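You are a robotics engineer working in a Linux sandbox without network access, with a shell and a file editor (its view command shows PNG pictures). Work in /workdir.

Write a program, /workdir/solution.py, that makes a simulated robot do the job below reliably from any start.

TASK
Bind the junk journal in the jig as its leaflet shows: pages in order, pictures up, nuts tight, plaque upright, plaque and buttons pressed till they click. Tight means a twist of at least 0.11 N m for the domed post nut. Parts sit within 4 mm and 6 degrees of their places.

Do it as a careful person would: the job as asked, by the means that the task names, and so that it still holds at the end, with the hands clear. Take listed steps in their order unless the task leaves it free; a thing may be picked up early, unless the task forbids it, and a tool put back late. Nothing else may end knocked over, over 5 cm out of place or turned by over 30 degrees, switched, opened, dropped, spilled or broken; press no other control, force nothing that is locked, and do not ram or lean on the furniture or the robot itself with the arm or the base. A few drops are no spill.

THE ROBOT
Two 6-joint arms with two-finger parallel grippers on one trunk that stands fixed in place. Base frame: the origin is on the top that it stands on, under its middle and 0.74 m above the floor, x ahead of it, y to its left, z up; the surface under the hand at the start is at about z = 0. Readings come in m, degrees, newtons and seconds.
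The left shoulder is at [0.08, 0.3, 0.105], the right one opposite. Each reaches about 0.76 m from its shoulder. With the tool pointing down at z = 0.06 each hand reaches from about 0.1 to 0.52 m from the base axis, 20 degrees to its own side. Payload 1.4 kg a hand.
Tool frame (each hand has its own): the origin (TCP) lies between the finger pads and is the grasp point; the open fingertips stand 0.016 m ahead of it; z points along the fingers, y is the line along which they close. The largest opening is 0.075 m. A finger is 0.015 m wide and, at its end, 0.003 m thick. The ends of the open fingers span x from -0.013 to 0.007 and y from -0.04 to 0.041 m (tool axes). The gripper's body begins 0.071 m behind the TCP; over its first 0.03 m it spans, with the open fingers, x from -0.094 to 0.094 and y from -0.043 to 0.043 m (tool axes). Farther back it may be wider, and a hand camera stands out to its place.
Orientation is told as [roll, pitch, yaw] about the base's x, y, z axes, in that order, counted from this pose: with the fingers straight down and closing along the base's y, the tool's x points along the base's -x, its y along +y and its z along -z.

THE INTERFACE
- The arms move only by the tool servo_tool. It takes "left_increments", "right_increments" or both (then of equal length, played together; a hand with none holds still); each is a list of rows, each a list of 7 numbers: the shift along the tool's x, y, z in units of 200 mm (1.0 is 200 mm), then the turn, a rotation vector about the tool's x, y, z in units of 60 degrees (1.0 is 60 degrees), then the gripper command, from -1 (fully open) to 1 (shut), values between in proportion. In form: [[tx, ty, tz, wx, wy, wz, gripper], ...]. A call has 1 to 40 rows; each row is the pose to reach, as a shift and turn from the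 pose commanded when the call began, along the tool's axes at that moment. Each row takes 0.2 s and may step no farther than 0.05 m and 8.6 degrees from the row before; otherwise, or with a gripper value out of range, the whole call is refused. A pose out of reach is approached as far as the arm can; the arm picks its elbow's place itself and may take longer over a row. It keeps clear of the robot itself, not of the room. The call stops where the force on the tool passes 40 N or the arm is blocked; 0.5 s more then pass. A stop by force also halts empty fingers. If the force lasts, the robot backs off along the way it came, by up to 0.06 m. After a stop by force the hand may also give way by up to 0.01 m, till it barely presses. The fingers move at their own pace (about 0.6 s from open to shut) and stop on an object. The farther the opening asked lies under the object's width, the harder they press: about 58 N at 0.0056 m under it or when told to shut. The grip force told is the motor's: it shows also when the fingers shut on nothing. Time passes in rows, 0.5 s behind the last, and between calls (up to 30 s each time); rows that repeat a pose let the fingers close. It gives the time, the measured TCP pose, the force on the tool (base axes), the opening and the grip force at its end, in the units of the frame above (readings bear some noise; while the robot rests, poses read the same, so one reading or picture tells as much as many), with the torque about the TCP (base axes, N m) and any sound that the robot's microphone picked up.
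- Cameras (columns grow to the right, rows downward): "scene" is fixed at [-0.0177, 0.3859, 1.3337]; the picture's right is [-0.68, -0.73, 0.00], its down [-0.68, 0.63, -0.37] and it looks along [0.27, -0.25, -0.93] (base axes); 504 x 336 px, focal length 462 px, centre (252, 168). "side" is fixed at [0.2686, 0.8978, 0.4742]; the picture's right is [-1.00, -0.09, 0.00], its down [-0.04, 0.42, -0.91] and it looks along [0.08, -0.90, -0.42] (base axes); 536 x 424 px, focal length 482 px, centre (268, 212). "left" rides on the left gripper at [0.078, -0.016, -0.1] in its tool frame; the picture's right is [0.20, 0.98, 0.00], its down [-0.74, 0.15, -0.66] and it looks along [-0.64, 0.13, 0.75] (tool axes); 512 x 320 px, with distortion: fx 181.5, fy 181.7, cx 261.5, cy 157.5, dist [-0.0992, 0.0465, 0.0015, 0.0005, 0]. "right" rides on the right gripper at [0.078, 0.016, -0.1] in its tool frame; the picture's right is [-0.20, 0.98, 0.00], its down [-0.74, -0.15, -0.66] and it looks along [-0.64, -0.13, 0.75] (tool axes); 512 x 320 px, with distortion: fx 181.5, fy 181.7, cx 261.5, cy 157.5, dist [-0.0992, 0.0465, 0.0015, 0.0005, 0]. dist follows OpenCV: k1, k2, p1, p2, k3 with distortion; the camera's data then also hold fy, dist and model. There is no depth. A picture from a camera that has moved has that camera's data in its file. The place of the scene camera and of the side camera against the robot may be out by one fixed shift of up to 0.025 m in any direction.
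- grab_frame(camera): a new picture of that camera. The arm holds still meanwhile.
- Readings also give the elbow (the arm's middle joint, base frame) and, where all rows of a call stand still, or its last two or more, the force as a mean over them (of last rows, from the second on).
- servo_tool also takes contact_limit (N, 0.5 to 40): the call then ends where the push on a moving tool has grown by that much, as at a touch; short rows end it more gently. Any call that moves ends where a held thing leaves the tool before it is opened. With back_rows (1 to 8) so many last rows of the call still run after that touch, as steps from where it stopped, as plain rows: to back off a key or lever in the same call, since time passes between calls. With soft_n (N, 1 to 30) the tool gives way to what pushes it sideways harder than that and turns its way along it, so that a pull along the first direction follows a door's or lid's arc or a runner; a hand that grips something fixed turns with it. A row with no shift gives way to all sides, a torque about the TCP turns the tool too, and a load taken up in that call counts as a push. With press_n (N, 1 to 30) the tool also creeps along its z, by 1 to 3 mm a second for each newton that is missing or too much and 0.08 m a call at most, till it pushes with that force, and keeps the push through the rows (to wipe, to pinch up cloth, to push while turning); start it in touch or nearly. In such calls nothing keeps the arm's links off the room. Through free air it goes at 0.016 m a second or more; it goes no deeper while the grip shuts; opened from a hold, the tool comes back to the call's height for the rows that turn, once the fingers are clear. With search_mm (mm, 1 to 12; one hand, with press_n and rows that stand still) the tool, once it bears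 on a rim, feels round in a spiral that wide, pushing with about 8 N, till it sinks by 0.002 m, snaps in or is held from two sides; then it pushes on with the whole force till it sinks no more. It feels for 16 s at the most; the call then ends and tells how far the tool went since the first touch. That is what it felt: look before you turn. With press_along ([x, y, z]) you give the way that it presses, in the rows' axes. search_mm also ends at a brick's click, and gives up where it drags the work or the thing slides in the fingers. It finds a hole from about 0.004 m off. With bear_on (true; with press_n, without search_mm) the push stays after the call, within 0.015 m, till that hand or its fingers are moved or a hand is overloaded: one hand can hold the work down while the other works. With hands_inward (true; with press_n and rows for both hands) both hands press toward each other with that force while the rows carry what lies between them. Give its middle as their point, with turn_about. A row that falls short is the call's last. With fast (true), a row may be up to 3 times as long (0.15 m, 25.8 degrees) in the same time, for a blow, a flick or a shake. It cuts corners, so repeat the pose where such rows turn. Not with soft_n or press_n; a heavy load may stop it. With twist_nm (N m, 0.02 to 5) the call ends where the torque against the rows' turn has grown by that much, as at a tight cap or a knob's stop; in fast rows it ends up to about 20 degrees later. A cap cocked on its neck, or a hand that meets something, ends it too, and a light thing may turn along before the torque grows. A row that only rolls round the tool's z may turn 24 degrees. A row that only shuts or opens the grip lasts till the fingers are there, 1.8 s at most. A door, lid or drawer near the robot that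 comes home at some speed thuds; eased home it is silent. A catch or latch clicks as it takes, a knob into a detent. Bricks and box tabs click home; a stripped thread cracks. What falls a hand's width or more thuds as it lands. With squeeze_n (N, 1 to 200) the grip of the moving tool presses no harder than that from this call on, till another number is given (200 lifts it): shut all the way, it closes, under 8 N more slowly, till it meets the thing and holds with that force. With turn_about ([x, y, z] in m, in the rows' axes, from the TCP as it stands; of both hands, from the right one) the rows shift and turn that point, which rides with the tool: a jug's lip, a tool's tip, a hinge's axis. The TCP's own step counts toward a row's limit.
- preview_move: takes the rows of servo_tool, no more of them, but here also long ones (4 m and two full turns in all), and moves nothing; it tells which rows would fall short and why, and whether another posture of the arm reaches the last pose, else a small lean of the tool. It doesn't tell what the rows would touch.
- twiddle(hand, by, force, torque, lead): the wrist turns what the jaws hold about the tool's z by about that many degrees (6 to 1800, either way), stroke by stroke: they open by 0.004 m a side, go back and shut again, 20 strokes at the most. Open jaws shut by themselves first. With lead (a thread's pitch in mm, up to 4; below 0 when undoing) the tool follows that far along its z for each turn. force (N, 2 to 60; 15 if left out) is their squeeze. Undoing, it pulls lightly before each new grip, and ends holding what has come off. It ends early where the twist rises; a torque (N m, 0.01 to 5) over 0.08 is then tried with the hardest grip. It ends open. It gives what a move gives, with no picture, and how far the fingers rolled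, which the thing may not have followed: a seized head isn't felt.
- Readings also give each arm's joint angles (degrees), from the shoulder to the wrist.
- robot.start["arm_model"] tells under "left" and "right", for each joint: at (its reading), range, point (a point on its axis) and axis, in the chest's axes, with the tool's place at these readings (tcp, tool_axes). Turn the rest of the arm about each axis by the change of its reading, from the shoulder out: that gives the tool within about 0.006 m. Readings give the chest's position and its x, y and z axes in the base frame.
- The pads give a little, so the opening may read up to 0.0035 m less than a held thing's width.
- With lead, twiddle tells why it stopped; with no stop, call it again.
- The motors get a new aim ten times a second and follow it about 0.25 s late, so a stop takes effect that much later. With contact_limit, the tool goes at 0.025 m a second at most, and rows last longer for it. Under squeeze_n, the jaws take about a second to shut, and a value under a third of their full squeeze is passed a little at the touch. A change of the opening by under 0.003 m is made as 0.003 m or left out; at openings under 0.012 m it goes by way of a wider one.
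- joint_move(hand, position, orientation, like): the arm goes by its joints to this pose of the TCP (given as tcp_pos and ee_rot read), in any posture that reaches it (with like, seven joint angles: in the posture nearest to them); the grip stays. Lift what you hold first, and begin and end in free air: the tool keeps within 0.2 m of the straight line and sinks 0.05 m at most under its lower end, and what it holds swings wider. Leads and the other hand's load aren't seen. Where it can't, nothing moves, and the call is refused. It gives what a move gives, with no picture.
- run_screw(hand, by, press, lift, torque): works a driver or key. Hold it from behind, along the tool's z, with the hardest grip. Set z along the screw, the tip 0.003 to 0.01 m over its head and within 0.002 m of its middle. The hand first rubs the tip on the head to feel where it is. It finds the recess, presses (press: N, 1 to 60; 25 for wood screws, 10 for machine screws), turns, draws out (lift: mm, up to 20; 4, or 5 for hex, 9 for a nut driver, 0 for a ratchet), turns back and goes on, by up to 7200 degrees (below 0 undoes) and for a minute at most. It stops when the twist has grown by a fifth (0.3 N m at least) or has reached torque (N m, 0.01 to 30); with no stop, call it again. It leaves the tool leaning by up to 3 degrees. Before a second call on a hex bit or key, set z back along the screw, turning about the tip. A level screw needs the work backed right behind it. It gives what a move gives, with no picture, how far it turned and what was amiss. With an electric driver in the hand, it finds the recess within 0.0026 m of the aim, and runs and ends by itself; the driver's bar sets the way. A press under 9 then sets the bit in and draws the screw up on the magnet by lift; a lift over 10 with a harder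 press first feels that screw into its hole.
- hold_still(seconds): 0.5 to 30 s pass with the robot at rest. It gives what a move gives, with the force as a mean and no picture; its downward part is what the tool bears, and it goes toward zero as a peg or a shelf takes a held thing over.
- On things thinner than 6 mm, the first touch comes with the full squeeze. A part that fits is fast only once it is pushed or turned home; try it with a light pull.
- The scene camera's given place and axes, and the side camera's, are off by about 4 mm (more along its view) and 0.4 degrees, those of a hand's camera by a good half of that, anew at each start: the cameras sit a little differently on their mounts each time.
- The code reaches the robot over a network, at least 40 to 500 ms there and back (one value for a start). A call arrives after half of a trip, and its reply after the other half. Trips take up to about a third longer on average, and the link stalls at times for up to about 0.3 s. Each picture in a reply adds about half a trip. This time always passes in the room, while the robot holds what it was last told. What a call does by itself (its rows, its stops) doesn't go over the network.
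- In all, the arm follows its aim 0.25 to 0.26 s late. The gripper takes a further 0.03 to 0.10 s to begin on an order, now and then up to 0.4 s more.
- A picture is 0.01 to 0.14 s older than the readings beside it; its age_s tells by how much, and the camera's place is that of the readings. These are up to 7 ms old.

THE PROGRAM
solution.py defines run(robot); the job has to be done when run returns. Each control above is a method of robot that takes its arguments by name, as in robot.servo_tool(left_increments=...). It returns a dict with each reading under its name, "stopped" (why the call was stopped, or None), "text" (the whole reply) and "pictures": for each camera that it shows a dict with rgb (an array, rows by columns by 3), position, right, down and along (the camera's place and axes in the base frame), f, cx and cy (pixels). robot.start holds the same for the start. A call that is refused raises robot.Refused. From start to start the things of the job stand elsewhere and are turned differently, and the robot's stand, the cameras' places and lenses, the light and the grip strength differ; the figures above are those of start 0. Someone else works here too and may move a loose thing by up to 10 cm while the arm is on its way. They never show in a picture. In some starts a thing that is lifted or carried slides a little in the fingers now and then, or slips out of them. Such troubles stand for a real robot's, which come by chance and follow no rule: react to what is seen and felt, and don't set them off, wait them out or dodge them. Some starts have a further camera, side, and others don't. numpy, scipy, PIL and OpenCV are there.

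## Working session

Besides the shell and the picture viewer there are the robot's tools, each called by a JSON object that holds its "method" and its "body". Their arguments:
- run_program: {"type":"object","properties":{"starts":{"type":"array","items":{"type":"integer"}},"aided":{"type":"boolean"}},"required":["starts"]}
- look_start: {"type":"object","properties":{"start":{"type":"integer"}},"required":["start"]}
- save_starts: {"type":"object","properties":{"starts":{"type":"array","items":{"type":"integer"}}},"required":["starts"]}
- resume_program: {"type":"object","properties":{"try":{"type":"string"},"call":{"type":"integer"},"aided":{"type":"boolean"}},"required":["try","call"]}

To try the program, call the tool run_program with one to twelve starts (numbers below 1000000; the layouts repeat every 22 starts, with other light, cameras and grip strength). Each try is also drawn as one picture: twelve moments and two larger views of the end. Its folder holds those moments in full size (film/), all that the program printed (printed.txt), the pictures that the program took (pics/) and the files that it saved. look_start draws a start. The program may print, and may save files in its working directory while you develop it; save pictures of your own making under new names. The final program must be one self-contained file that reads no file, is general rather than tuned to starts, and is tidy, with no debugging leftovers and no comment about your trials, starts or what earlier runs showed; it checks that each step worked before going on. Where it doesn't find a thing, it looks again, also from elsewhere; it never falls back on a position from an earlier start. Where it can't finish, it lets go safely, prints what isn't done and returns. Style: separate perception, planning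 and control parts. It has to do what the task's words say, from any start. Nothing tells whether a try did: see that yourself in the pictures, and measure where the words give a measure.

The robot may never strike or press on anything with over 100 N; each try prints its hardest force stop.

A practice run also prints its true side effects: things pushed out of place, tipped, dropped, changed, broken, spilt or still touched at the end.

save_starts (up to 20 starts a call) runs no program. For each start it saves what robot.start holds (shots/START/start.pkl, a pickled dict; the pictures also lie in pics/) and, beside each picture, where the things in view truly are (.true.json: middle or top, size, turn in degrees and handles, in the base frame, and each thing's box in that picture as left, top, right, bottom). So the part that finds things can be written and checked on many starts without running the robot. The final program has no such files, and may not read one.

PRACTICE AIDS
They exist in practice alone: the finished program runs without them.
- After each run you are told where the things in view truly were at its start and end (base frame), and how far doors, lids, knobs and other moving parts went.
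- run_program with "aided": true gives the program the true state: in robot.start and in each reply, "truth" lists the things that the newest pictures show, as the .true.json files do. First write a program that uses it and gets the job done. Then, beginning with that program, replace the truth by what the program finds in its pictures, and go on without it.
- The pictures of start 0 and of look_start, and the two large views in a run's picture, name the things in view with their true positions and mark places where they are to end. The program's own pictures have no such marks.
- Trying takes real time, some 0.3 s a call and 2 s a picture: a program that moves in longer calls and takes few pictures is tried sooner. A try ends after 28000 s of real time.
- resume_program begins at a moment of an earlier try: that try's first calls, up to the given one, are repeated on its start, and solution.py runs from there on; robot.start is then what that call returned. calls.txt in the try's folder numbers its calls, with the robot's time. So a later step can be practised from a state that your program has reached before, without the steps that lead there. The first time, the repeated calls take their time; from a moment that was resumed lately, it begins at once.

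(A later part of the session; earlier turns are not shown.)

```bash
cd /workdir; cat solution.py; cat dev.py; cat src/i_parts.py
```

```text
import os;os.environ['OPENBLAS_NUM_THREADS']='1'
import sys;sys.path.insert(0,'/workdir')
import dev,pickle,traceback
DEV={}
dev.load(globals());cv2.setNumThreads(1)
def under(p): return ((p.arm.tool@inverse(p.hold)-p.seat)[:3,3]*1e3).round(1)
def fit_on(p,at,rim,seat):
    arm=p.arm;z=seat[2,3]
    arm.glide(at(rim+.008),step=.005);arm.glide(at(rim+.002),step=.002);note('above',under(p));p.sight_seat();note('above seen',under(p))
    if p.kind in('strip','washer'):
        arm.glide(at(z+.004),step=.002,free=False);note('down',under(p));show_view(arm.look(),'down')
        if under(p)[2]>rim*1e3-z*1e3-1.5:
            arm.press(6,search_mm=4);note('searched',under(p));show_view(arm.look(),'searched')
    elif p.kind=='nut':
        arm.glide(at(rim-.005),step=.002,free=False);note('down',under(p));show_view(arm.look(),'down')
        arm.press(5,search_mm=3);note('searched',under(p));show_view(arm.look(),'searched')
        for n in range(3):
            r=p.place.rig.call('twiddle',hand=arm.hand,by=720,force=20,torque=.16,lead=.8);arm.lose_command();arm.width=arm.opening
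            note('twiddled',under(p),arm.q.round());show_view(arm.look(),'twiddled')
            if r['stopped'] or 'twist' in r['text']: break
    else:
        arm.glide(at(z-.001),step=.002,free=False);note('down',under(p));show_view(arm.look(),'down')
        arm.press(25);note('pressed',under(p),arm.heard('click'));show_view(arm.look(),'pressed')
        if not arm.heard('click'): arm.press(28,search_mm=3);note('searched',under(p),arm.heard('click'));show_view(arm.look(),'searched')
    p.let_go(.008);arm.withdraw(.04);arm.get_in_step();show_view(arm.look(),'left')
DEV['fit_on']=fit_on
def main(robot):
    place=dev.restore(globals(),robot,f'014_start{dev.start_no()}','s11');b=place.bench;b.tray=None;b.mounted=[];b.hints=[]
    DEV['checkpoint']=lambda p:dev.save(globals(),robot,p,f'held{len(b.mounted)}')
    note(b.laid)
    lookout=Lookout(place);lookout.find_tray()
    for kind,spot in PART_ORDER:
        if kind=='nut' and len(b.mounted)==3: lookout.search()
        dev.save(globals(),robot,lookout,f'p{len(b.mounted)}')
        Piece(place,lookout,kind,spot).mount()
    show_view(lookout.look(Sight(jig_points(b),Z+Y,20,(.14,.2))),'end')
def run(robot): dev.harness(globals(),robot,main)
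"""development helpers (not part of the final program)"""
import os,re,pickle,json,time,glob
import numpy as np
np.set_printoptions(precision=4,suppress=True,linewidth=170)
def load(ns,*parts):
    for f in sorted(glob.glob('/workdir/src/*.py')):
        if not parts or os.path.basename(f)[0] in parts: exec(compile(open(f).read(),f,'exec'),ns)
def start_no(): return int(re.search(r'start(\d+)',os.getcwd()).group(1))
JIG={0:(.315,.135),1:(.245,.05),2:(.355,.15),3:(.335,.15),4:(.285,.095),5:(.33,.165),6:(.335,-.275),7:(.30,-.275),8:(.31,.16),9:(.345,.145),10:(.275,.10),11:(.29,.17),12:(.27,.085),13:(.325,.03),14:(.325,-.17),15:(.28,-.255),16:(.34,.05),17:(.315,.145),18:(.29,.135),19:(.33,.04),20:(.275,.085),21:(.29,.15)}
def truth(s): return json.load(open(f'/workdir/shots/{28 if s%22==6 else s%22}/pics/000_scene.true.json'))['things']
def draw(fit,scale=3,crop=True,pad=15,vi=0):
    import cv2
    v=fit.views[vi];im=cv2.resize(np.clip(v.rgb,0,255).astype(np.uint8)[...,::-1],None,fx=scale,fy=scale,interpolation=cv2.INTER_CUBIC).copy()
    k=0;UV=None
    for e in fit.edges:
        s=fit.support[k:k+len(e)] if len(fit.offsets) else np.zeros(len(e));k+=len(e)
        if e.view is not v: continue
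        T=fit.T;UV=v.project(e.local@T[:3,:3].T+T[:3,3])
        for (u,w),q in zip(UV,s): cv2.circle(im,(int((u+.5)*scale),int((w+.5)*scale)),1,(0,255,0) if q>.3 else (0,0,255),-1)
    if crop and UV is not None:
        a=np.maximum(UV.min(0)-pad,0)*scale;b=(UV.max(0)+pad)*scale;im=im[int(a[1]):int(b[1]),int(a[0]):int(b[0])]
    return im
def sheet(ims,out,cols=4,size=(400,300),labels=None):
    import cv2
    rows=-(-len(ims)//cols);M=np.zeros((rows*size[1],cols*size[0],3),np.uint8)
    for k,im in enumerate(ims):
        if im is None or not im.size: continue
        s=min(size[0]/im.shape[1],size[1]/im.shape[0]);im=cv2.resize(im,(max(1,int(im.shape[1]*s)),max(1,int(im.shape[0]*s))),interpolation=cv2.INTER_AREA if s<1 else cv2.INTER_CUBIC)
        y,x=k//cols*size[1],k%cols*size[0];M[y:y+im.shape[0],x:x+im.shape[1]]=im
        if labels:
            for c,t in(((0,0,0),3),((0,255,255),1)): cv2.putText(M,str(labels[k]),(x+2,y+13),0,.45,c,t)
    cv2.imwrite(out,M)
class Rec:
    """records all calls and replies"""
    def __init__(s,robot): s.r=robot;s.start=robot.start;s.Refused=robot.Refused;s.log=[('start',{},robot.start)]
    def __getattr__(s,n):
        def f(**k):
            r=getattr(s.r,n)(**k);s.log.append((n,k,r));return r
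        return f
    def save(s): pickle.dump(s.log,open('rec.pkl','wb'))

class Dbg:
    """debug hooks: log file, drawn fits, call counting"""
    def __init__(s,ns,robot=None):
        s.ns=ns;s.n=0;s.t0=time.process_time();s.f=open('log.txt','a');s.robot=robot;os.makedirs('f',exist_ok=True)
        ns.update(note=s.note,show=s.show,show_view=s.show_view)
    def note(s,*a):
        r=s.robot
        print(f'[{getattr(r,"calls",0)} {getattr(r,"t",0):.0f}s c{time.process_time()-s.t0:.0f}]',*[f'{x:.3f}' if isinstance(x,float) else (np.round(x,4) if isinstance(x,np.ndarray) else x) for x in a],file=s.f,flush=True)
    def show(s,fit,tag,*a):
        import cv2
        s.n+=1;d=s.ns['difference'](fit.guess,fit.T)
        s.note(f'#{s.n} {tag} match {fit.match:.2f}/{len(fit.offsets)} d',(d[:3]*1e3).round(1),np.degrees(d[3:]).round(1),*[x.round(1) if isinstance(x,np.ndarray) else x for x in a])
        cv2.imwrite(f'f/{s.n:03d}_{tag}.jpg',draw(fit,2,False),[1,88])
        if s.ns['DEV'].get('keep',1):
            g=dict(fit.__dict__);g['views']=[s.slim(v) for v in fit.views];g['edges']=[];g['shape']=s.dump(fit.shape);g['around']=[(T,s.dump(x)) for T,x in fit.around]
            pickle.dump(g,open(f'f/{s.n:03d}.pkl','wb'))
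    def dump(s,shape): return [(type(x).__name__,x.__dict__) for x in shape]
    def slim(s,v):
        d=dict(v.__dict__);d['rgb']=v.rgb.astype(np.uint8);d.pop('tones');d['robot_depth']=v.robot_depth.astype(np.float16);return d
    def show_view(s,v,tag,*a):
        import cv2
        s.n+=1;s.note(f'#{s.n} {tag}',*a);cv2.imwrite(f'f/{s.n:03d}_{tag}.jpg',v.rgb[...,::-1].astype(np.uint8),[1,92])
        if s.ns['DEV'].get('keep',1): pickle.dump(dict(views=[s.slim(v)]),open(f'f/{s.n:03d}.pkl','wb'))
def unview(ns,d):
    import cv2
    v=ns['View'].__new__(ns['View']);v.__dict__.update(d);v.rgb=v.rgb.astype(np.float32);v.tones=ns['tones'](cv2.GaussianBlur(v.rgb,(0,0),.6));v.robot_depth=v.robot_depth.astype(float);return v
def unfit(ns,path):
    g=pickle.load(open(path,'rb'));vs=[unview(ns,d) for d in g['views']]
    if 'shape' not in g: return vs[0]
    def sh(L):
        o=[]
        for n,d in L: x=ns[n].__new__(ns[n]);x.__dict__.update(d);o.append(x)
        return o
    f=ns['Fit'](vs,sh(g['shape']),g['guess'],g['loose'],[(T,sh(x)) for T,x in g['around']],g['behind']);f.x=g['x'];return f
class Count:
    """counts calls and logs the replies' remarks"""
    def __init__(s,robot): s.r=robot;s.start=robot.start;s.Refused=robot.Refused;s.calls=0;s.t=0;s.f=open('replies.txt','a');s.last=robot.start
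    def __getattr__(s,n):
        def f(**k):
            r=getattr(s.r,n)(**k);s.calls+=1;s.t=r.get('time_s',s.t);s.last=r
            if n!='grab_frame':
                h=k.get('hand') or ('left' if 'left_increments' in k else 'right')
                odd=[l for l in r['text'].splitlines() if not re.match(r'(left|right|chest|time)[_ ][a-z_ \']+:',l)]
                print(s.calls,n,h,{a:(len(b) if a.endswith('ments') else b) for a,b in k.items()},'t',s.t,'stop',r['stopped'],'p',r[h+'_tcp_pos'],'F',r[h+'_wrist_force'],'M',r[h+'_wrist_torque'],'o',r[h+'_opening'],r[h+'_gripper_force'],odd,file=s.f,flush=True)
            return r
        return f
def harness(ns,robot,main):
    import traceback
    robot=Count(robot);d=Dbg(ns,robot)
    try: main(robot)
    except Exception:
        t=traceback.format_exc();d.note(t);print(t.splitlines()[-1])
    print('calls',robot.calls,'t',robot.t,'cpu',round(time.process_time()-d.t0))

# ---- checkpoints: the program's state at a call, for resume_program
import io
class _P(pickle.Pickler):
    def __init__(s,f,ns,robot): super().__init__(f);s.ns=ns;s.robot=robot
    def persistent_id(s,o):
        if o is s.robot: return ('robot',)
        if isinstance(o,type) and s.ns.get(o.__name__) is o and not o.__module__.startswith(('scipy','numpy')): return ('class',o.__name__)
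class _U(pickle.Unpickler):
    def __init__(s,f,ns,robot): super().__init__(f);s.ns=ns;s.robot=robot
    def persistent_load(s,p): return s.robot if p[0]=='robot' else s.ns[p[1]]
def save(ns,robot,state,tag):
    os.makedirs('ck',exist_ok=True)
    last=robot.last
    with open(f'ck/{tag}_{robot.calls}.pkl','wb') as f: _P(f,ns,robot).dump(state)
    ns['note']('checkpoint',tag,robot.calls)
def restore(ns,robot,run,tag):
    path=sorted(glob.glob(f'/workdir/runs/{run}/ck/{tag}_*.pkl'))[-1]
    if robot is not None and hasattr(robot,'calls'): robot.calls=int(re.search(r'_(\d+).pkl',path)[1])
    return _U(open(path,'rb'),ns,robot).load()
# =============================================================================
# The job: strip, washers, nuts, plaque and buttons
# =============================================================================


class Lookout:
    """Finds the small parts, also when they have been moved or dropped."""

    def __init__(self, place):
        self.place, self.bench, self.looks = place, place.bench, 0

    def look(self, sight):
        self.looks += 1
        postures = {hand: arm.q for hand, arm in self.place.arms.items()}
        hand, q = best_lookout(self.place.rig.models, self.bench, postures, sight, self.looks)
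        arm = self.place.arms[hand]
        if arm.width > 0:
            arm.grip(0.0)
        self.place.travel(arm, q)
        return arm.look()

    def find_tray(self):
        points = apply(self.bench.jig, [0.2 * Y, *itertools.product((-0.18, 0, 0.18), (0.1, 0.31), (0,))])
        for _ in range(4):
            view = self.look(Sight(points, Z, 20, (0.27, 0.35)))
            fit = find_tray(view, self.bench)
            show(fit, "tray")  #DBG
            if fit is not None and fit.match > GOOD_MATCH:
                self.bench.tray = level(fit.T)
                self.bench.take_in(view)
                for part in self.bench.tray_parts():
                    self.bench.expect(part)
                return
        raise Trouble("the tray was not found")

    def search(self):
        """Looks over all the table round the jig."""
        unseen = table_points(self.bench)
        enough = 0.015 * len(unseen)
        for _ in range(9):
            if len(unseen) < enough:
                break
            patch = next_patch(self.bench, unseen)
            view = self.look(Sight(patch, Z, 20, (0.25, 0.32)))
            self.bench.take_in(view)
            show_view(view, "survey", len(unseen))  #DBG
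            seen = np.all([view_quality(view, self.bench, unseen + 0.007 * d) > 0.4 for d in (X, Y, -X, -Y)], 0)
            unseen = unseen[~seen & (np.linalg.norm(unseen - patch[0], axis=1) > 0.02)]
        note("hints", [(h.look, round(float(h.strength), 1), (h.T - self.bench.jig)[:2, 3].round(3).tolist()) for h in self.bench.hints])  #DBG

    def inspect(self, kind, hint):
        """Looks closely at a hint, from a little away from the jig, and returns the part if it is one of that kind."""
        point = hint.T[:3, 3]
        away = unit((point - self.bench.jig[:3, 3]) * [1, 1, 0] + 1e-6)
        view = self.look(Sight(point + 0.025 * np.array([0 * X, X, Y, -X, -Y]), Z + 0.1 * away, 12, (0.15, 0.22)))
        if kind != "strip":
            self.bench.forget(hint.look, point)
        self.bench.take_in(view)
        near = [new for new in self.bench.hints if new.look == hint.look and norm((new.T - hint.T)[:2, 3]) < 0.013]
        return identify(view, self.bench, kind, max(near, key=lambda new: new.strength, default=hint).T)

    def find(self, kind):
        for least in (1.4, 1.2, 1.0, 1.0):
            tried = []
            while len(tried) < 5:
                hints = [hint for hint in self.bench.hints if hint.look == LOOKS[kind] and hint.strength > least
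                         and all(norm((hint.T - old.T)[:2, 3]) > 0.013 for old in tried)]
                if not hints:
                    break
                tried.append(max(hints, key=lambda hint: hint.strength))
                part = self.inspect(kind, tried[-1])
                if part is not None:
                    return part
            self.search()
        raise Trouble(f"no {kind} was found")


class Piece:
    """Brings one small part home on the journal."""

    def __init__(self, place, lookout, kind, spot):
        self.place, self.lookout, self.bench, self.models = place, lookout, place.bench, place.rig.models
        self.kind, self.spot, self.seat = kind, spot, seat_of(place.bench, kind, spot)
        self.arm = self.hold = self.width = None

    def mount(self):
        for _ in range(4):
            part = self.lookout.find(self.kind)
            grasp = plan_grasp(self.models, self.bench, part, self.seat)
            self.pick(part, grasp)
            if grasp.final:
                DEV["checkpoint"](self)  #DBG
                self.fit_on()
                self.bench.mounted.append(Part(self.kind, self.seat))
                return
            self.set_down(plan_set_down(self.models, self.bench, part, grasp, self.seat))

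    def taken(self, hold):
        self.hold, self.arm.load = hold, part_balls(self.kind, inverse(hold))

    def let_go(self, room=FINGER_ROOM):
        self.arm.grip(self.width + room)
        self.hold, self.arm.load = None, NO_BALLS

    def pick(self, part, grasp):
        self.arm, self.width, hold = self.place.arms[grasp.hold.hand], grasp.width, grasp.hold.T
        arm, bench = self.arm, self.bench
        note("grasp", self.kind, arm.hand, grasp.final, "tip", apply(hold, FINGER_REACH * Z) * 1e3, "tool z", (part.T @ hold)[:3, 2].round(2))  #DBG
        arm.grip(grasp.width + FINGER_ROOM)
        self.place.make_way(arm, [backed(part.T @ hold, APPROACH), part.T @ hold])
        self.place.travel(arm, arm.model.joints(backed(part.T @ hold, APPROACH)))
        view = arm.look(fine=True)
        if view_quality(view, bench, part_middle(part) + 0.007 * np.array([X, Y, -X, -Y])).min() > 0:
            fit = refit_part(view, bench, part, 0.0025, 0.0003, 0, 2)
            show(fit, "ready_" + self.kind)  #DBG
            if fit.match < PART_MATCH:
                raise Trouble(f"the {self.kind} isn't where it was")
            part = Part(self.kind, fit.T)
        arm.glide(backed(part.T @ hold, 0.02))
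        arm.glide(part.T @ hold, step=0.004, free=False)
        part = Part(self.kind, shifted(part.T, self.touch_down(part.T @ hold) * Z))
        show_view(arm.look(), "at_" + self.kind, (arm.tool - part.T @ hold)[:3, 3] * 1e3)  #DBG
        held = inverse(arm.tool) @ part.T
        arm.grip(0.0)
        note("gripped", arm.opening, arm.reply[arm.hand + "_gripper_force"])  #DBG
        if not arm.holding or abs(arm.opening + 0.001 - grasp.width) > 0.004:
            raise Trouble(f"the fingers missed the {self.kind}")
        held[1, 3] = inverse(hold)[1, 3]
        self.taken(inverse(held))
        bench.forget(LOOKS[self.kind], part_middle(part))
        arm.glide(backed(arm.tool, 0.012), step=0.004, free=False)
        arm.withdraw(APPROACH - 0.012)

    def touch_down(self, tool):
        """Feels with the fingertips for the ground just under them, and returns how much higher it is than thought."""
        arm = self.arm
        tips = placed(tool, fine_hand_balls(arm.hand, arm.width))
        gap = (tips[:, 2] - tips[:, 3] - self.bench.ground(tips[:, :3])).min()
        if gap > 0.004:
            return 0.0
        for beyond in (0.0035, 0.006):
            arm.glide(shifted(tool, -(gap + beyond) * Z), step=0.003, free=False)
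            if arm.shortfall[2] < -0.002:
                break
        rise = float(np.clip((arm.tool - tool)[2, 3] + gap, -0.004, 0.003))
        note("touch", "gap", gap * 1e3, "rise", rise * 1e3, "short", arm.shortfall * 1e3)  #DBG
        arm.glide(shifted(tool, rise * Z), step=0.003, free=False)
        return rise

    def set_down(self, T):
        arm, tool = self.arm, T @ self.hold
        self.place.make_way(arm, [backed(tool, APPROACH), tool])
        self.place.travel(arm, arm.model.joints(backed(tool, APPROACH)))
        arm.glide(backed(tool, 0.015))
        arm.glide(shifted(tool, -0.002 * Z), step=0.004, free=False)
        show_view(arm.look(), "down_" + self.kind, arm.shortfall * 1e3)  #DBG
        self.let_go()
        self.bench.expect(Part(self.kind, T))
        arm.withdraw(APPROACH)

    def sight_seat(self):
        """Looks past the held part at the jig: corrects the hold, and returns where the part must go."""
        arm, bench = self.arm, self.bench
        view, shape = arm.look(fine=True), part_shape(self.kind)
        carried = inverse(view.T) @ arm.tool
        fit = locate_jig(view, bench, around=[(arm.tool @ inverse(self.hold), shape)])
        show(fit, "jig")  #DBG
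        if fit.match > GOOD_MATCH - 0.08:
            self.place.learn(arm, view, fit)
        tool = view.T @ carried
        held = locate_in_hand(view, bench, Part(self.kind, tool @ inverse(self.hold)), tool)
        show(held, "held_" + self.kind, "tilt", tilt_of(held.T))  #DBG
        pins = [locate_pin(view, bench, spot, [(held.T, shape)]) for spot in (POSTS if self.kind == "strip" else [self.spot])]
        for pin in pins:  #DBG
            show(pin, "pin")  #DBG
        self.taken(inverse(held.T) @ arm.tool)
        return held.T

    def fit_on(self):
        arm = self.arm
        seat = best_seat(arm.model, self.bench, self.kind, self.seat, self.hold, self.width)[0]
        rim = POST_TOP if self.spot[1] > 0 else self.seat[2, 3] + 0.004

        def at(height):
            return shifted(seat, (height - seat[2, 3]) * Z) @ self.hold

        self.place.make_way(arm, [at(rim + HOVER), at(seat[2, 3])])
        self.place.travel(arm, arm.model.joints(at(rim + HOVER)))
        self.sight_seat()
        DEV["fit_on"](self, at, rim, seat)  #DBG
```

```bash
cd /workdir; cat src/a_geometry.py src/f_control.py
```

```text
import itertools
from collections import Counter
from typing import NamedTuple

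import cv2
import numpy as np
from scipy import ndimage
from scipy.optimize import least_squares, linprog
from scipy.spatial.transform import Rotation

# =============================================================================
# Geometry
# =============================================================================

X, Y, Z = np.eye(3)
HANDS = ("left", "right")


class Trouble(Exception):
    """A step did not work."""


def other(hand):
    return "right" if hand == "left" else "left"


def norm(v):
    return float(np.linalg.norm(v))


def unit(v):
    v = np.asarray(v, float)
    return v / np.linalg.norm(v, axis=-1, keepdims=True)


def rotation(vector):
    return cv2.Rodrigues(np.asarray(vector, float))[0]


def rotation_vector(R):
    return Rotation.from_matrix(R).as_rotvec()


def turn(axis, degrees):
    return rotation(unit(axis) * np.radians(degrees))


def turns(axis, degrees):
    """Stack of rotations about the coordinate axis 0, 1 or 2."""
    a = np.radians(degrees)
    i, j = (axis + 1) % 3, (axis + 2) % 3
    R = np.zeros(np.shape(a) + (3, 3))
    R[..., axis, axis] = 1
    R[..., i, i] = R[..., j, j] = np.cos(a)
    R[..., j, i] = np.sin(a)
    R[..., i, j] = -R[..., j, i]
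    return R


def pose(position=(0, 0, 0), R=None):
    """Homogeneous transform, or a stack of them."""
    position = np.asarray(position, float)
    R = np.eye(3) if R is None else R
    T = np.zeros(np.broadcast_shapes(position.shape[:-1], R.shape[:-2]) + (4, 4))
    T[..., :3, :3], T[..., :3, 3], T[..., 3, 3] = R, position, 1
    return T


def inverse(T):
    Rt = np.swapaxes(T[..., :3, :3], -1, -2)
    return pose(-(Rt @ T[..., :3, 3:])[..., 0], Rt)


def apply(T, points):
    return np.asarray(points, float) @ T[:3, :3].T + T[:3, 3]


def shifted(T, vector):
    """T moved along the base axes."""
    return pose(vector) @ T


def nudge(step):
    """Small motion from a shift (m) and a rotation vector (rad)."""
    return pose(step[:3], rotation(step[3:]))


def difference(A, B):
    """Shift and rotation vector that lead from A to B, in A's axes."""
    D = inverse(A) @ B
    return np.r_[D[:3, 3], rotation_vector(D[:3, :3])]


def apart(A, B):
    """Distance (m) and angle (degrees) between two poses."""
    d = difference(A, B)
    return norm(d[:3]), float(np.degrees(norm(d[3:])))


def yaw_of(T):
    return float(np.degrees(np.arctan2(T[1, 0], T[0, 0])))


def flat_pose(position, yaw):
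    return pose(position, turn(Z, yaw))


def wrap(degrees, period=360.0):
    return (degrees + period / 2) % period - period / 2


# =============================================================================
# The arms
# =============================================================================

TOOL_DOWN = np.diag([-1.0, 1.0, -1.0])
JOINT_RANGE = np.array([[-148, 173], [-88, 118], [2, 175], [-88, 88], [2, 178], [-118, 118]], float)
MIRROR = {"left": -1, "right": 1}
UPPER_ARM = 0.264
FOREARM = np.array([0.245, 0.0, 0.06])
WRIST_LINK = 0.074
WRIST_TO_TCP = np.array([0.044, 0.0, 0.1662])
FLANGE = np.array([[0, 0, 1.0], [0, 1, 0], [-1, 0, 0]])
FINGER_REACH = 0.016
MAX_OPENING = 0.075


def arm_base(hand):
    return np.array([0.06, -0.3 * MIRROR[hand], 0.105])


def link_poses(hand, q):
    """Poses of upper arm, forearm, wrist link and tool for joint angles (..., 6)."""
    q, s = np.asarray(q, float), MIRROR[hand]
    swing = turns(2, s * q[..., 0])
    upper = pose(arm_base(hand) + 0.02 * swing[..., 0], swing @ turns(1, q[..., 1]))
    fore = upper @ pose([0, 0, UPPER_ARM], turns(1, q[..., 2] - 90))
    wrist = fore @ pose(FOREARM, turns(1, q[..., 3]))
    roll = turns(2, -s * (q[..., 4] - 90)) @ turns(0, s * q[..., 5]) @ FLANGE
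    return upper, fore, wrist, wrist @ pose([WRIST_LINK, 0, 0], roll) @ pose(WRIST_TO_TCP)


def forward(hand, q):
    return link_poses(hand, q)[3]


def joint_axes(hand, q):
    """Direction of each joint's axis and a point on it, both (..., 6, 3)."""
    s = MIRROR[hand]
    upper, fore, wrist, tool = link_poses(hand, q)
    centre = tool[..., :3, 3] - tool[..., :3, :3] @ WRIST_TO_TCP
    level = upper[..., :3, 1]
    axes = [0 * level + s * Z, level, level, level, -s * wrist[..., :3, 2], s * tool[..., :3, 2]]
    points = [0 * level + arm_base(hand), upper[..., :3, 3], fore[..., :3, 3], wrist[..., :3, 3], centre, centre]
    return np.stack(axes, -2), np.stack(points, -2)


def jacobian(hand, q, point=None):
    """Shift of a point on the tool (m) and its turn (rad), in base axes, per degree of each joint."""
    axes, points = joint_axes(hand, q)
    point = forward(hand, q)[:3, 3] if point is None else point
    return np.radians(np.c_[np.cross(axes, point - points), axes].T)


def weight_torques(hand, q):
    """Torque (N m) that the arm's own weight puts on each joint."""
    upper, fore, wrist, tool = link_poses(hand, q)
    axes, points = joint_axes(hand, q)
    torques = np.zeros(np.shape(q))
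    for T, centre, mass, joints in ((upper, (0, 0, 0.13), 1.5, 2), (fore, (0.12, 0, 0.055), 1.0, 3),
                                    (wrist, (0.06, 0, 0.05), 0.5, 4), (tool, (-0.044, 0, -0.16), 0.4, 5),
                                    (tool, (-0.03, 0, -0.09), 0.6, 6)):
        lever = (T[..., :3, :3] @ centre + T[..., :3, 3])[..., None, :] - points
        torques[..., :joints] += (np.cross(lever, -9.81 * mass * Z) * axes).sum(-1)[..., :joints]
    return torques


def joints_for(hand, T):
    """Joint angles (..., 6) that give the tool pose T; NaN where it is too far."""
    s, R = MIRROR[hand], T[..., :3, :3]
    w = T[..., :3, 3] - R @ WRIST_TO_TCP - arm_base(hand)
    swing = np.degrees(np.arctan2(w[..., 1], w[..., 0]))
    M = turns(2, -swing) @ R @ FLANGE.T
    pitch = np.arctan2(-M[..., 2, 0], M[..., 0, 0])
    yaw = np.degrees(np.arcsin(np.clip(M[..., 1, 0], -1, 1)))
    roll = np.degrees(np.arctan2(-M[..., 1, 2], M[..., 1, 1]))
    r = np.hypot(w[..., 0], w[..., 1]) - 0.02 - WRIST_LINK * np.cos(pitch)
    h = w[..., 2] + WRIST_LINK * np.sin(pitch)
    fore = norm(FOREARM)
    cosine = (r * r + h * h - UPPER_ARM ** 2 - fore ** 2) / (2 * UPPER_ARM * fore)
    bend = np.arccos(np.where(np.abs(cosine) < 1, cosine, np.nan))
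    lean = np.degrees(np.arctan2(r, h) - np.arctan2(fore * np.sin(bend), UPPER_ARM + fore * np.cos(bend)))
    elbow = np.degrees(bend + np.arctan2(FOREARM[2], FOREARM[0]))
    flex = wrap(np.degrees(pitch) - lean - elbow + 90)
    return np.stack([s * swing, lean, elbow, flex, 90 - s * yaw, s * roll], -1)


def joint_room(q):
    """Degrees left to the nearest joint stop, to the stretched elbow, or till the wrist is over the arm's foot."""
    low = np.maximum(JOINT_RANGE[:, 0], [-180, -180, 20, -180, -180, -180])
    lean, fore, wrist = np.radians(np.moveaxis(np.cumsum(q[..., 1:4], -1) - [0, 90, 90], -1, 0))
    radius = UPPER_ARM * np.sin(lean) + FOREARM[0] * np.cos(fore) + FOREARM[2] * np.sin(fore) + WRIST_LINK * np.cos(wrist)
    room = np.minimum(np.minimum(q - low, JOINT_RANGE[:, 1] - q).min(-1), 300 * (radius - 0.05))
    return np.nan_to_num(room, nan=-99.0)


def joints_read(hand, reply):
    """Joint angles from a reply, made finer with the tool's pose as it reads."""
    q = np.delete(np.array(reply[hand + "_joint angles"], float), 2)
    T = forward(hand, q)
    R = Rotation.from_euler("xyz", reply[hand + "_ee_rot"], degrees=True).as_matrix() @ TOOL_DOWN
    weights = np.repeat([1000, 57.3], 3)
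    error = weights * np.r_[reply[hand + "_tcp_pos"] - T[:3, 3], rotation_vector(R @ T[:3, :3].T)]
    A = weights[:, None] * jacobian(hand, q)
    return q + np.linalg.solve(A.T @ A + np.eye(6), A.T @ error)


class ArmModel:
    """How an arm truly stands at its readings, learnt from the places where its camera is found to be."""

    DOUBT = np.array([[0.012, 0.012, 0.004, 0.007, 0.017, 0.009],  # pose of the arm's foot
                      [1.0, 0.6, 0.6, 2.0, 1.5, 2.0],  # zero of each joint
                      [0.0, 0.05, 0.12, 0.3, 0.2, 0.2],  # give per N m
                      [0.0, 0.15, 0.1, 0.15, 0.15, 0.15],  # play that the weight takes up
                      [0.003, 0.003, 0.003, 0.006, 0.006, 0.006]])  # seat of the camera

    def __init__(self, hand, told_mount):
        self.hand, self.told_mount, self.sightings = hand, told_mount, []
        self.use(np.zeros(self.DOUBT.size))

    def use(self, x):
        self.x = x
        foot, self.zero, self.give, self.play, seat = x.reshape(self.DOUBT.shape) * self.DOUBT
        self.foot = pose(arm_base(self.hand)) @ nudge(foot) @ pose(-arm_base(self.hand))
        self.mount = self.told_mount @ nudge(seat)

    def bend(self, q):
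        torques = weight_torques(self.hand, q)
        return self.zero + self.give * torques + self.play * np.tanh(torques / 0.05)

    def links(self, q):
        return [self.foot @ T for T in link_poses(self.hand, q + self.bend(q))]

    def tool(self, q):
        return self.links(q)[3]

    def joints(self, T):
        """The readings at which the tool truly stands at T."""
        true = joints_for(self.hand, inverse(self.foot) @ T)
        return true - self.bend(true - self.zero)

    def learn(self, q, camera, landmark):
        """Takes in that at readings q the camera stood so, as measured on a landmark with the given pose."""
        self.sightings.append((q, inverse(camera) @ landmark, inverse(landmark)))
        readings, seen, back = (np.array(part) for part in zip(*self.sightings))

        def misses(x):
            self.use(x)
            D = back @ self.tool(readings) @ self.mount @ seen
            miss = np.c_[D[:, :3, 3] / 0.0007, rotation_vector(D[:, :3, :3]) / 0.005].ravel()
            return np.r_[miss / (1 + (miss / 2) ** 2) ** 0.25, x]

        self.use(least_squares(misses, self.x, method="lm", xtol=1e-4, ftol=1e-5).x)
# =============================================================================
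# Control
# =============================================================================

FRICTION_LEAD = np.array([0.2, 0.33, 0.45, 0.4, 0.42, 0.4])
PARKED = np.array([0.0, -20.0, 100.0, 65.0, 90.0, 0.0])
RESTS = np.array([[swing, *bend, 90.0, 0.0] for swing in range(-60, 61, 15)
                  for bend in (PARKED[1:4], (-45, 115, 75), (-35, 85, 80), (-60, 130, 50))])
MOST_ROWS = 40


class Lag:
    """Running estimate of how far (degrees) each joint stays behind its command, by sag and by friction."""

    def __init__(self):
        self.x, self.doubt = np.r_[np.zeros(6), FRICTION_LEAD], np.diag(np.repeat([0.15, 0.1], 6) ** 2)

    def at(self, heading):
        return self.x[:6] + self.x[6:] * heading

    def learn(self, error, heading, J, travelled):
        """One step of a Kalman filter; J is the arm's Jacobian, through which the scatter of its aim comes."""
        self.doubt += np.diag(np.repeat([0.08, 0.03], 6) ** 2) * min(travelled + 0.03, 1)
        scatter = np.linalg.solve(J, np.diag(np.repeat([0.0005, 0.002], 3)))
        H = np.c_[np.eye(6), np.diag(heading)]
        spread = H @ self.doubt @ H.T + scatter @ scatter.T + np.diag((0.08 + 0.4 * (1 - np.abs(heading))) ** 2)
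        gain = self.doubt @ H.T @ np.linalg.inv(spread)
        self.x += gain @ np.clip(error, -2, 2)
        self.doubt -= gain @ H @ self.doubt


class Arm:
    """One arm. Its commands lead the wanted readings by what friction and sag hold back."""

    def __init__(self, rig, hand):
        self.rig, self.hand, self.width, self.load = rig, hand, MAX_OPENING, NO_BALLS
        self.read(rig.robot.start)
        self.model = ArmModel(hand, inverse(forward(hand, self.q)) @ told_pose(rig.robot.start["pictures"][hand]))
        self.lag, self.empty_force = Lag(), 0.0
        self.lose_command()

    def read(self, reply):
        self.reply, self.q, self.opening = reply, joints_read(self.hand, reply), reply[self.hand + "_opening"]

    @property
    def tool(self):
        return self.model.tool(self.q)

    @property
    def carried(self):
        return np.vstack([hand_balls(self.hand, self.opening), self.load])

    def balls(self, with_load=True):
        return np.vstack(arm_balls(self.model, self.q, self.carried if with_load else hand_balls(self.hand, self.opening)))

    @property
    def holding(self):
        """Shut on even a thin card, the fingers press harder than when they are shut on nothing."""
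        force = self.reply[self.hand + "_gripper_force"]
        return force > (4 if self.opening > 0.002 else self.empty_force + 7)

    def feel_empty(self):
        self.grip(0.0)
        self.grip(0.0)
        self.empty_force = self.reply[self.hand + "_gripper_force"]

    def lose_command(self):
        """After a stop the commanded pose is known only roughly."""
        self.goal, self.heading, self.command, self.in_step = self.q, np.zeros(6), forward(self.hand, self.q), False

    def get_in_step(self):
        """Makes the pose as it reads the commanded one; for free air only."""
        if not self.in_step:
            self.lose_command()
            self.rig.call("joint_move", hand=self.hand, position=list(self.reply[self.hand + "_tcp_pos"]),
                          orientation=list(self.reply[self.hand + "_ee_rot"]))
            self.in_step = True

    def aim(self, q):
        self.heading = np.clip(self.heading + (q - self.goal) / 0.15, -1, 1)
        self.goal = q
        return forward(self.hand, q + self.lag.at(self.heading))

    def send(self, aims, **options):
        """Plays commanded poses and returns why the call stopped, if it did."""
        steps = [difference(self.command, T) for T in aims]
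        rows = [[*(d[:3] / 0.2).tolist(), *(np.degrees(d[3:]) / 60).tolist(), 1 - 2 * self.width / MAX_OPENING] for d in steps]
        self.command = aims[-1]
        reply = self.rig.call("servo_tool", **{self.hand + "_increments": rows}, **options)
        stopped = reply["stopped"] or ("out of reach" if "out of reach" in reply["text"] else None)
        if stopped:
            self.lose_command()
        return stopped

    def follow(self, postures, free=True):
        """Goes through the postures, one a row, and learns from the error that is left in free air."""
        before, aims = self.q, [self.command]
        for q in postures:
            origin = aims[-1]
            d = difference(origin, self.aim(q))
            count = int(max(norm(d[:3]) / 0.048, np.degrees(norm(d[3:])) / 8.3)) + 1
            aims += [origin @ nudge(d * n / count) for n in range(1, count + 1)]
        for n in range(1, len(aims), MOST_ROWS):
            stopped = self.send(aims[n:n + MOST_ROWS])
            if stopped:
                raise Trouble(f"the {self.hand} arm was stopped: {stopped}")
        note("move", self.hand[0], len(postures), "q", self.q.round(0), "err", (self.goal - self.q).round(2), "hd", self.heading.round(1), "mm", (1e3 * (self.model.tool(self.goal) - self.tool)[:3, 3]).round(1), self.lag.x.round(2))  #DBG
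        if free and self.in_step and norm(self.shortfall) < 0.012:
            self.lag.learn(self.goal - self.q, self.heading, jacobian(self.hand, self.q), effort(before, self.q))

    @property
    def shortfall(self):
        """The way from where the tool is to where it was sent."""
        return (self.model.tool(self.goal) - self.tool)[:3, 3]

    def glide(self, *poses, step=0.008, free=True):
        """Moves the tool along straight lines through the poses."""
        postures = self.goal[None]
        for T in poses:
            postures = np.vstack([postures, straight_way(self.model, postures[-1], T, step)])
            if joint_room(postures[1:]).min() < min(0, joint_room(self.goal) - 0.5):
                raise Trouble(f"the {self.hand} arm can't go straight there")
        self.follow(postures[1:], free)

    def withdraw(self, distance):
        """Draws the hand back along its fingers as far as the joints allow."""
        postures = straight_way(self.model, self.goal, backed(self.tool, distance), 0.007)
        able = np.minimum.accumulate(joint_room(postures)) > 0
        if able.any():
            self.follow(postures[able])

    def grip(self, width, **options):
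        self.width = float(width)
        self.send([self.command] * 2, **options)

    def heard(self, sound):
        return any(line.startswith("heard") and sound in line for line in self.reply["text"].splitlines())

    def press(self, force, **options):
        """Pushes straight down with that force, from where the tool is."""
        self.send([self.command] * 3, press_n=force, press_along=(-self.tool[2, :3]).tolist(), **options)
        self.lose_command()

    def look(self, fine=False):
        """A picture from the hand; `fine` counts only the slender ends of the fingers as hiding things."""
        picture = self.rig.picture(self.hand)
        self.q = joints_for(self.hand, told_pose(picture) @ inverse(self.model.told_mount))
        balls = self.rig.balls()
        if fine:
            balls = np.vstack([self.rig.arms[other(self.hand)].balls(), placed(self.tool, fine_hand_balls(self.hand, self.opening))])
        return View(picture, self.tool @ self.model.mount, balls)


class Rig:
    """The robot with both of its arms."""

    def __init__(self, robot):
        self.robot = robot
        self.arms = {hand: Arm(self, hand) for hand in HANDS}
        self.models = {hand: arm.model for hand, arm in self.arms.items()}

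    def call(self, name, **arguments):
        try:
            reply = getattr(self.robot, name)(**arguments)
        except self.robot.Refused as refusal:
            for arm in self.arms.values():
                arm.lose_command()
            raise Trouble(f"{name} was refused: {refusal}") from refusal
        for arm in self.arms.values():
            arm.read(reply)
        return reply

    def picture(self, camera):
        return self.robot.grab_frame(camera=camera)["pictures"][camera]

    def balls(self):
        return np.vstack([arm.balls(with_load=False) for arm in self.arms.values()])

    def scene(self, picture=None):
        picture = picture or self.picture("scene")
        return View(picture, told_pose(picture), self.balls())

    def space(self, arm, boxes):
        return Space(arm.model, arm.carried, boxes, self.arms[other(arm.hand)].balls())

    def travel(self, arm, q, boxes, make_way=True):
        """Takes an arm to a posture round all obstacles; if allowed, the other arm goes out of the way."""
        if not joint_room(q) > 0:
            raise Trouble(f"the place is out of the {arm.hand} arm's reach")
        arm.get_in_step()
        if make_way:
            self.make_way(arm, q[None], boxes)
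        try:
            way = self.space(arm, boxes).route(arm.goal, q)
        except Trouble:
            if not make_way:
                raise
            self.make_way(arm, np.linspace(arm.goal, q, 6), boxes, 0.12)
            way = self.space(arm, boxes).route(arm.goal, q)
        arm.follow(self.space(arm, boxes).paced(way))

    def make_way(self, arm, postures, boxes, gap=0.055):
        """Puts the other arm to rest elsewhere if it is nearer than `gap` to this arm in one of the postures."""
        idle = self.arms[other(arm.hand)]
        swept = np.concatenate(arm_balls(arm.model, postures, arm.carried), -2).reshape(-1, 4)
        if ball_gap(idle.balls(), swept) < gap:
            room = np.minimum(Space(idle.model, idle.carried, [], swept).gaps(RESTS)[:, -1], gap + 0.05)
            clearance = np.minimum(self.space(idle, boxes).clearance(RESTS), 0.04)
            self.travel(idle, RESTS[np.argmax(room + 5 * clearance - 0.02 * effort(RESTS, PARKED))], boxes, False)
```

```bash
cd /workdir; cat src/g_task.py src/h_sheets.py src/z_run.py
```

```text
# =============================================================================
# The job: getting to know the bench
# =============================================================================

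GOOD_MATCH = 0.3


class Workplace:
    """The robot at the bench: finds the jig and the rack, and learns from the jig how the arms truly stand."""

    def __init__(self, robot):
        self.rig = Rig(robot)
        self.arms, self.bench = self.rig.arms, None

    def travel(self, arm, q, make_way=True, **boxes):
        self.rig.travel(arm, q, obstacles(self.bench, **boxes), make_way)

    def make_way(self, arm, poses):
        self.rig.make_way(arm, arm.model.joints(np.array(poses)), obstacles(self.bench))

    def look_from(self, arm, sights, near=None, shun=(), seed=0):
        space = self.rig.space(arm, obstacles(self.bench))
        self.travel(arm, best_viewpoint(space, arm.q if near is None else near, sights, shun, seed), make_way=False)
        return arm.look()

    def survey(self):
        view = self.rig.scene(self.rig.robot.start["pictures"]["scene"])
        jig = find_on_table(view, jig_shape(), ((0.15, 0.45), (-0.36, 0.24)), [0], 3)
        self.bench = Bench(flat_pose((*jig.T[:2, 3], 0), 0))
        x, y = jig.T[:2, 3]
        rack = find_on_table(view, rack_shape(self.bench.leans), ((x - 0.1, x + 0.19), (y - 0.3, y - 0.16)), range(-30, 31, 6), 6)
        self.bench.rack = level(rack.T)
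        note("scene jig", jig.T[:3, 3], jig.match, "rack", rack.T[:3, 3], yaw_of(rack.T), rack.match)  #DBG
        for arm in self.arms.values():
            self.travel(arm, PARKED, make_way=False)
            arm.feel_empty()
        for arm in self.arms.values():
            self.calibrate(arm)
            self.travel(arm, PARKED)
        self.find_rack()

    def find_rack(self):
        """Looks down on the rack, and searches round its last place if it isn't there."""
        bench, visited = self.bench, []
        points = apply(bench.rack, [0.1 * Z, *itertools.product((-0.13, 0.13), (-0.05, 0.05), (0.04, 0.16))])
        for n in range(4):
            arm = self.arms["left" if n == 2 else "right"]
            sights = [Sight(points, side * bench.rack[:3, 1] + 1.5 * Z, 25, (0.22 + 0.02 * n, 0.33)) for side in (-1, 1)]
            view = self.look_from(arm, sights, shun=visited, seed=n)
            visited.append(arm.q)
            fit = locate_rack(view, bench, 0.008)
            if fit.match < GOOD_MATCH + 0.1:
                area = [(middle - 0.11, middle + 0.11) for middle in bench.rack[:2, 3]]
                found = find_on_table(view, rack_shape(bench.leans), area, yaw_of(bench.rack) + np.arange(-30, 31, 5), 10)
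                fit = max(fit, found or fit, key=lambda fit: fit.support.sum())
            show(fit, "findrack")  #DBG
            if fit.match > GOOD_MATCH:
                bench.rack = level(fit.T)
                return
        raise Trouble("the rack was not found")

    def calibrate(self, arm):
        visited = []
        for n, bearing in enumerate((0, 180, 240, 300, 0, 60, 120)):
            towards = Z + min(n, 0.7) * turn(Z, bearing) @ X
            sight = Sight(jig_points(self.bench), towards, 35, (0.24, 0.3) if n < 2 else (0.16, 0.25))
            view = self.look_from(arm, [sight], shun=visited, seed=n)
            visited.append(arm.q)
            known = len(arm.model.sightings)
            fit = locate_jig(view, self.bench, *((0.015, 3) if known == 0 else (0.006, 2) if known < 4 else (0.003, 1)))
            show(fit, "cal", arm.hand)  #DBG
            if fit.match > GOOD_MATCH:
                if not any(model.sightings for model in self.rig.models.values()):
                    shift = (fit.T - self.bench.jig)[:3, 3] * [1, 1, 0]
                    self.bench.jig, self.bench.rack = shifted(self.bench.jig, shift), shifted(self.bench.rack, shift)
                self.learn(arm, view, fit)

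    def learn(self, arm, view, fit):
        """Corrects the view and the arm's model by a fit of the jig."""
        view.T = self.bench.jig @ inverse(fit.T) @ view.T
        arm.model.learn(arm.q, view.T, self.bench.jig)
        note("learnt", arm.hand, "left over", np.round(apart(view.T, arm.tool @ arm.model.mount), 4), "zero", arm.model.zero.round(1), "seat", (arm.model.mount - arm.model.told_mount)[:3, 3].round(4))  #DBG
# =============================================================================
# The job: pages and cover
# =============================================================================


class Watch:
    """A hand that stands still over the jig, its camera's pose fixed by the jig itself."""

    def __init__(self, place, arm):
        view = arm.look()
        fit = locate_jig(view, place.bench)
        show(fit, "jig")  #DBG
        if fit.match > GOOD_MATCH - 0.08:
            place.learn(arm, view, fit)
        self.arm, self.drift = arm, view.T @ inverse(arm.tool @ arm.model.mount)

    def look(self):
        view = self.arm.look()
        view.T = self.drift @ view.T
        return view


class Sheet:
    """Brings one sheet from the rack onto the posts."""

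    def __init__(self, place, name):
        self.place, self.bench, self.arms, self.name = place, place.bench, place.arms, name
        self.slot = min(slot for slot in self.bench.leans if SLOTS[slot] == name)
        self.hold = None

    @property
    def holder(self):
        return self.arms[self.hold.hand]

    def taken(self, hold):
        self.hold = hold
        self.holder.load = sheet_balls(self.name, inverse(hold.T))

    def let_go(self, width):
        self.holder.grip(width)
        self.holder.load, self.hold = NO_BALLS, None

    def bind(self):
        (hold, way_out), (wanted, tilt) = plan_sheet(self.place.rig.models, self.bench, self.slot)
        self.pick(hold, way_out)
        while hold.hand != wanted.hand or not np.allclose(hold.T, wanted.T):
            hold = self.pass_on(next_holds(self.name, hold, wanted))
        self.lay(tilt)

    def pick(self, hold, way_out):
        arm, bench = self.arms[hold.hand], self.bench
        ready = backed(bench.sheet_in(self.slot) @ hold.T)
        arm.grip(SHEET_OPENING)
        self.place.make_way(arm, [ready, *(bench.rack @ upright_in(self.slot) @ T @ hold.T for T in (pose(), way_out))])
        self.place.travel(arm, arm.model.joints(ready), open_rack=True)
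        view = arm.look()
        rack = locate_rack(view, bench)
        show(rack, "rack")  #DBG
        fit = locate_in_rack(view, bench, rack.T, self.slot)
        show(fit, "slot", self.slot)  #DBG
        if min(rack.match, fit.match + 0.05) < GOOD_MATCH:
            raise Trouble(f"the {self.name} sheet isn't where it was")
        bench.rack, sheet = level(rack.T), fit.T
        arm.glide(backed(sheet @ hold.T, 0.03))
        arm.glide(sheet @ hold.T, step=0.005)
        arm.grip(0)
        if not arm.holding:
            raise Trouble(f"the fingers missed the {self.name} sheet")
        self.taken(Hold(arm.hand, clamped(inverse(sheet) @ arm.tool)))
        upright = rack.T @ upright_in(self.slot)
        self.draw_out(upright)
        del bench.leans[self.slot]
        arm.glide(upright @ way_out @ self.hold.T, step=0.012)
        show_view(arm.look(), "out")  #DBG

    def draw_out(self, upright):
        """Lifts the sheet from its slot, rocking it where it rubs, and never pulling hard enough to lift the rack."""
        arm = self.holder
        arm.glide(upright @ pose(0.002 * X) @ self.hold.T, step=0.004, free=False)
        rocks = 0
        while rocks < 8:
            risen = (inverse(upright) @ arm.tool @ inverse(self.hold.T))[0, 3]
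            note("risen", risen, "rocks", rocks)  #DBG
            if risen > SLOT_LIFT - 0.004:
                return
            lifted = upright @ pose((risen + 0.012) * X)
            twists = [1.5 + rocks / 3, -1.5 - rocks / 3, 0] if rocks else [0]
            arm.glide(*(lifted @ pose(R=turn(X, twist)) @ self.hold.T for twist in twists), step=0.003, free=False)
            rocks = rocks + 1 if norm(arm.shortfall) > 0.006 else 0
        raise Trouble(f"the {self.name} sheet sticks in its slot")

    def locate(self, view, slip, doubt):
        """Finds the held sheet in a picture, also if it has slid in the fingers."""
        guess, pinch = self.holder.tool @ inverse(clamped(self.hold.T)), self.hold.T[:3, 3]
        fit = locate_held(view, self.name, guess, pinch, slip, doubt)
        if fit.match < GOOD_MATCH + 0.1:
            fit = max(fit, locate_held(view, self.name, guess, pinch, 0.01, doubt), key=lambda fit: fit.match)
        show(fit, "held_" + self.name)  #DBG
        if fit.match < GOOD_MATCH - 0.05:
            raise Trouble(f"the {self.name} sheet isn't seen in the {self.hold.hand} hand")
        return fit.T

    def pass_on(self, holds):
        giver, taker = self.holder, self.arms[other(self.hold.hand)]
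        near = {hand: arm.q for hand, arm in self.arms.items()}
        sheet, hold = plan_pass(self.place.rig.models, self.bench, self.name, self.hold, holds, near)
        self.place.travel(giver, giver.model.joints(sheet @ self.hold.T))
        taker.grip(0.02)
        sheet = giver.tool @ inverse(self.hold.T)
        ready = taker.model.joints(backed(sheet @ hold.T))
        eye = unit((taker.model.tool(ready) @ taker.model.mount - sheet)[:3, 3])
        points = apply(sheet, [0 * Z, *sheet_corners(self.name)])
        sights = [Sight(points, eye + 1.5 * side * sheet[:3, 2], 25, (0.15, 0.22)) for side in (-1, 1)]
        sheet = self.locate(self.place.look_from(taker, sights, ready), 0.004, 0.002)
        self.taken(Hold(giver.hand, clamped(inverse(sheet) @ giver.tool)))
        self.place.travel(taker, taker.model.joints(backed(sheet @ hold.T)), make_way=False)
        taker.glide(sheet @ hold.T, step=0.006)
        taker.grip(0)
        if not taker.holding:
            raise Trouble(f"the {taker.hand} hand missed the {self.name} sheet")
        self.let_go(0.02)
        self.taken(Hold(taker.hand, clamped(inverse(sheet) @ taker.tool)))
        giver.withdraw(0.045)
        return hold

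    def over(self, height, tilt, aside=(0, 0)):
        """The tool's pose that has the holes on the posts' lines at that height."""
        return shifted(over_posts(self.bench, self.name, height, tilt), (*aside, 0)) @ self.hold.T

    def lay(self, tilt):
        layer = self.holder
        push = plan_push(layer.model, self.bench, self.over(POST_TOP + 0.005, tilt))
        watch = self.take_up_watch(tilt, push)
        self.thread(watch, tilt)
        self.let_go(0.01 + sheet_size(self.name)[2])
        layer.withdraw(0.032)
        layer.glide(shifted(layer.tool, 0.025 * Z))
        self.push_down(layer, watch, push)

    def take_up_watch(self, tilt, push):
        """Puts the free hand's camera over the posts, and then the sheet under it."""
        place, bench, layer, watcher = self.place, self.bench, self.holder, self.arms[other(self.hold.hand)]
        high, hover = POST_TOP + 0.03, POST_TOP + 0.005
        postures = layer.model.joints(np.array([self.over(high, tilt), self.over(hover, tilt), push[0]]))
        if not joint_room(postures).min() > 0:
            raise Trouble(f"the {self.name} sheet can't be brought over the posts in this hold")
        place.travel(layer, waiting_posture(Space(layer.model, layer.carried, obstacles(bench)), bench, postures[0]))
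        there = np.vstack([layer.balls()]
                          + [np.vstack(arm_balls(layer.model, q, hand_balls(layer.hand, 0.02))) for q in postures])
        points = apply(over_posts(bench, self.name, hover, tilt), [0.013 * Y, *POSTS, *POSTS, *sheet_corners(self.name)])
        sight = Sight(np.vstack([points, jig_points(bench)]), Z + 0.15 * Y, 12, (0.14, 0.22))
        space = Space(watcher.model, hand_balls(watcher.hand, 0), obstacles(bench, jig_top=high + 0.005), there)
        watcher.grip(0.0)
        place.travel(watcher, best_viewpoint(space, watcher.q, [sight]))
        watch = Watch(place, watcher)
        place.travel(layer, postures[0], make_way=False, jig_top=stack_top(bench.laid))
        return watch

    def holes(self, watch, slip=0.0015):
        """Where the held sheet's holes are, from the posts' feet."""
        sheet = self.locate(watch.look(), slip, 0.0012)
        self.taken(Hold(self.hold.hand, inverse(sheet) @ self.holder.tool))
        holes = apply(inverse(self.bench.jig) @ sheet, sheet_holes(self.name) - sheet_size(self.name)[2] / 2 * Z) - POSTS
        note("holes", (holes.ravel() * 1e3).round(1))  #DBG
        return holes

    def thread(self, watch, tilt):
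        """Lowers the sheet onto the posts, and stirs it round on their tips till both are through."""
        layer, hover, low = self.holder, POST_TOP + 0.004 + stagger(tilt), release_height(self.bench, tilt)
        self.holes(watch, 0.004)
        for _ in range(4):
            for _ in range(5):
                layer.glide(self.over(hover + 0.008, tilt), step=0.005)
                layer.glide(self.over(hover, tilt), step=0.002)
                if np.linalg.norm(self.holes(watch)[:, :2], axis=1).max() < 0.0011:
                    break
            for radius in (0, 0.0012, 0.002, 0.003):
                circle = [radius * turn(Z, angle)[:2, 1] for angle in range(0, 405, 45) if radius]
                layer.glide(*(self.over(low, tilt, aside) for aside in (*circle, (0, 0))), step=0.0015, free=False)
                holes = self.holes(watch)
                if holes[:, 2].max() < POST_TOP - 0.0025 and np.linalg.norm(holes[:, :2], axis=1).max() < 0.002:
                    return
        raise Trouble(f"the {self.name} sheet doesn't go onto the posts")

    def push_down(self, arm, watch, push):
        arm.grip(0.0)
        self.place.travel(arm, arm.model.joints(push[0]), make_way=False, jig_top=POST_TOP)
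        arm.glide(push[1], step=0.005, free=False)
        note("push short", (arm.shortfall * 1e3).round(1))  #DBG
        short = -arm.shortfall[2]
        arm.glide(push[0])
        flat = over_posts(self.bench, self.name, stack_top(self.bench.laid), (0, 0))
        fit = Fit([watch.look()], sheet_shape(self.name), flat, freedoms((0.001, 0.001, 0.001), (0.5, 0.5, 0.7))).search(500)
        show(fit, "laid", self.name, (apply(inverse(self.bench.jig) @ fit.T, sheet_holes(self.name)) - POSTS).ravel() * 1000)  #DBG
        if short > 0.012:
            raise Trouble("not down")
        self.bench.laid.append(self.name)
def run(robot):
    place = Workplace(robot)
    place.survey()
    for name in LEAFLET_ORDER:
        Sheet(place, name).bind()
```

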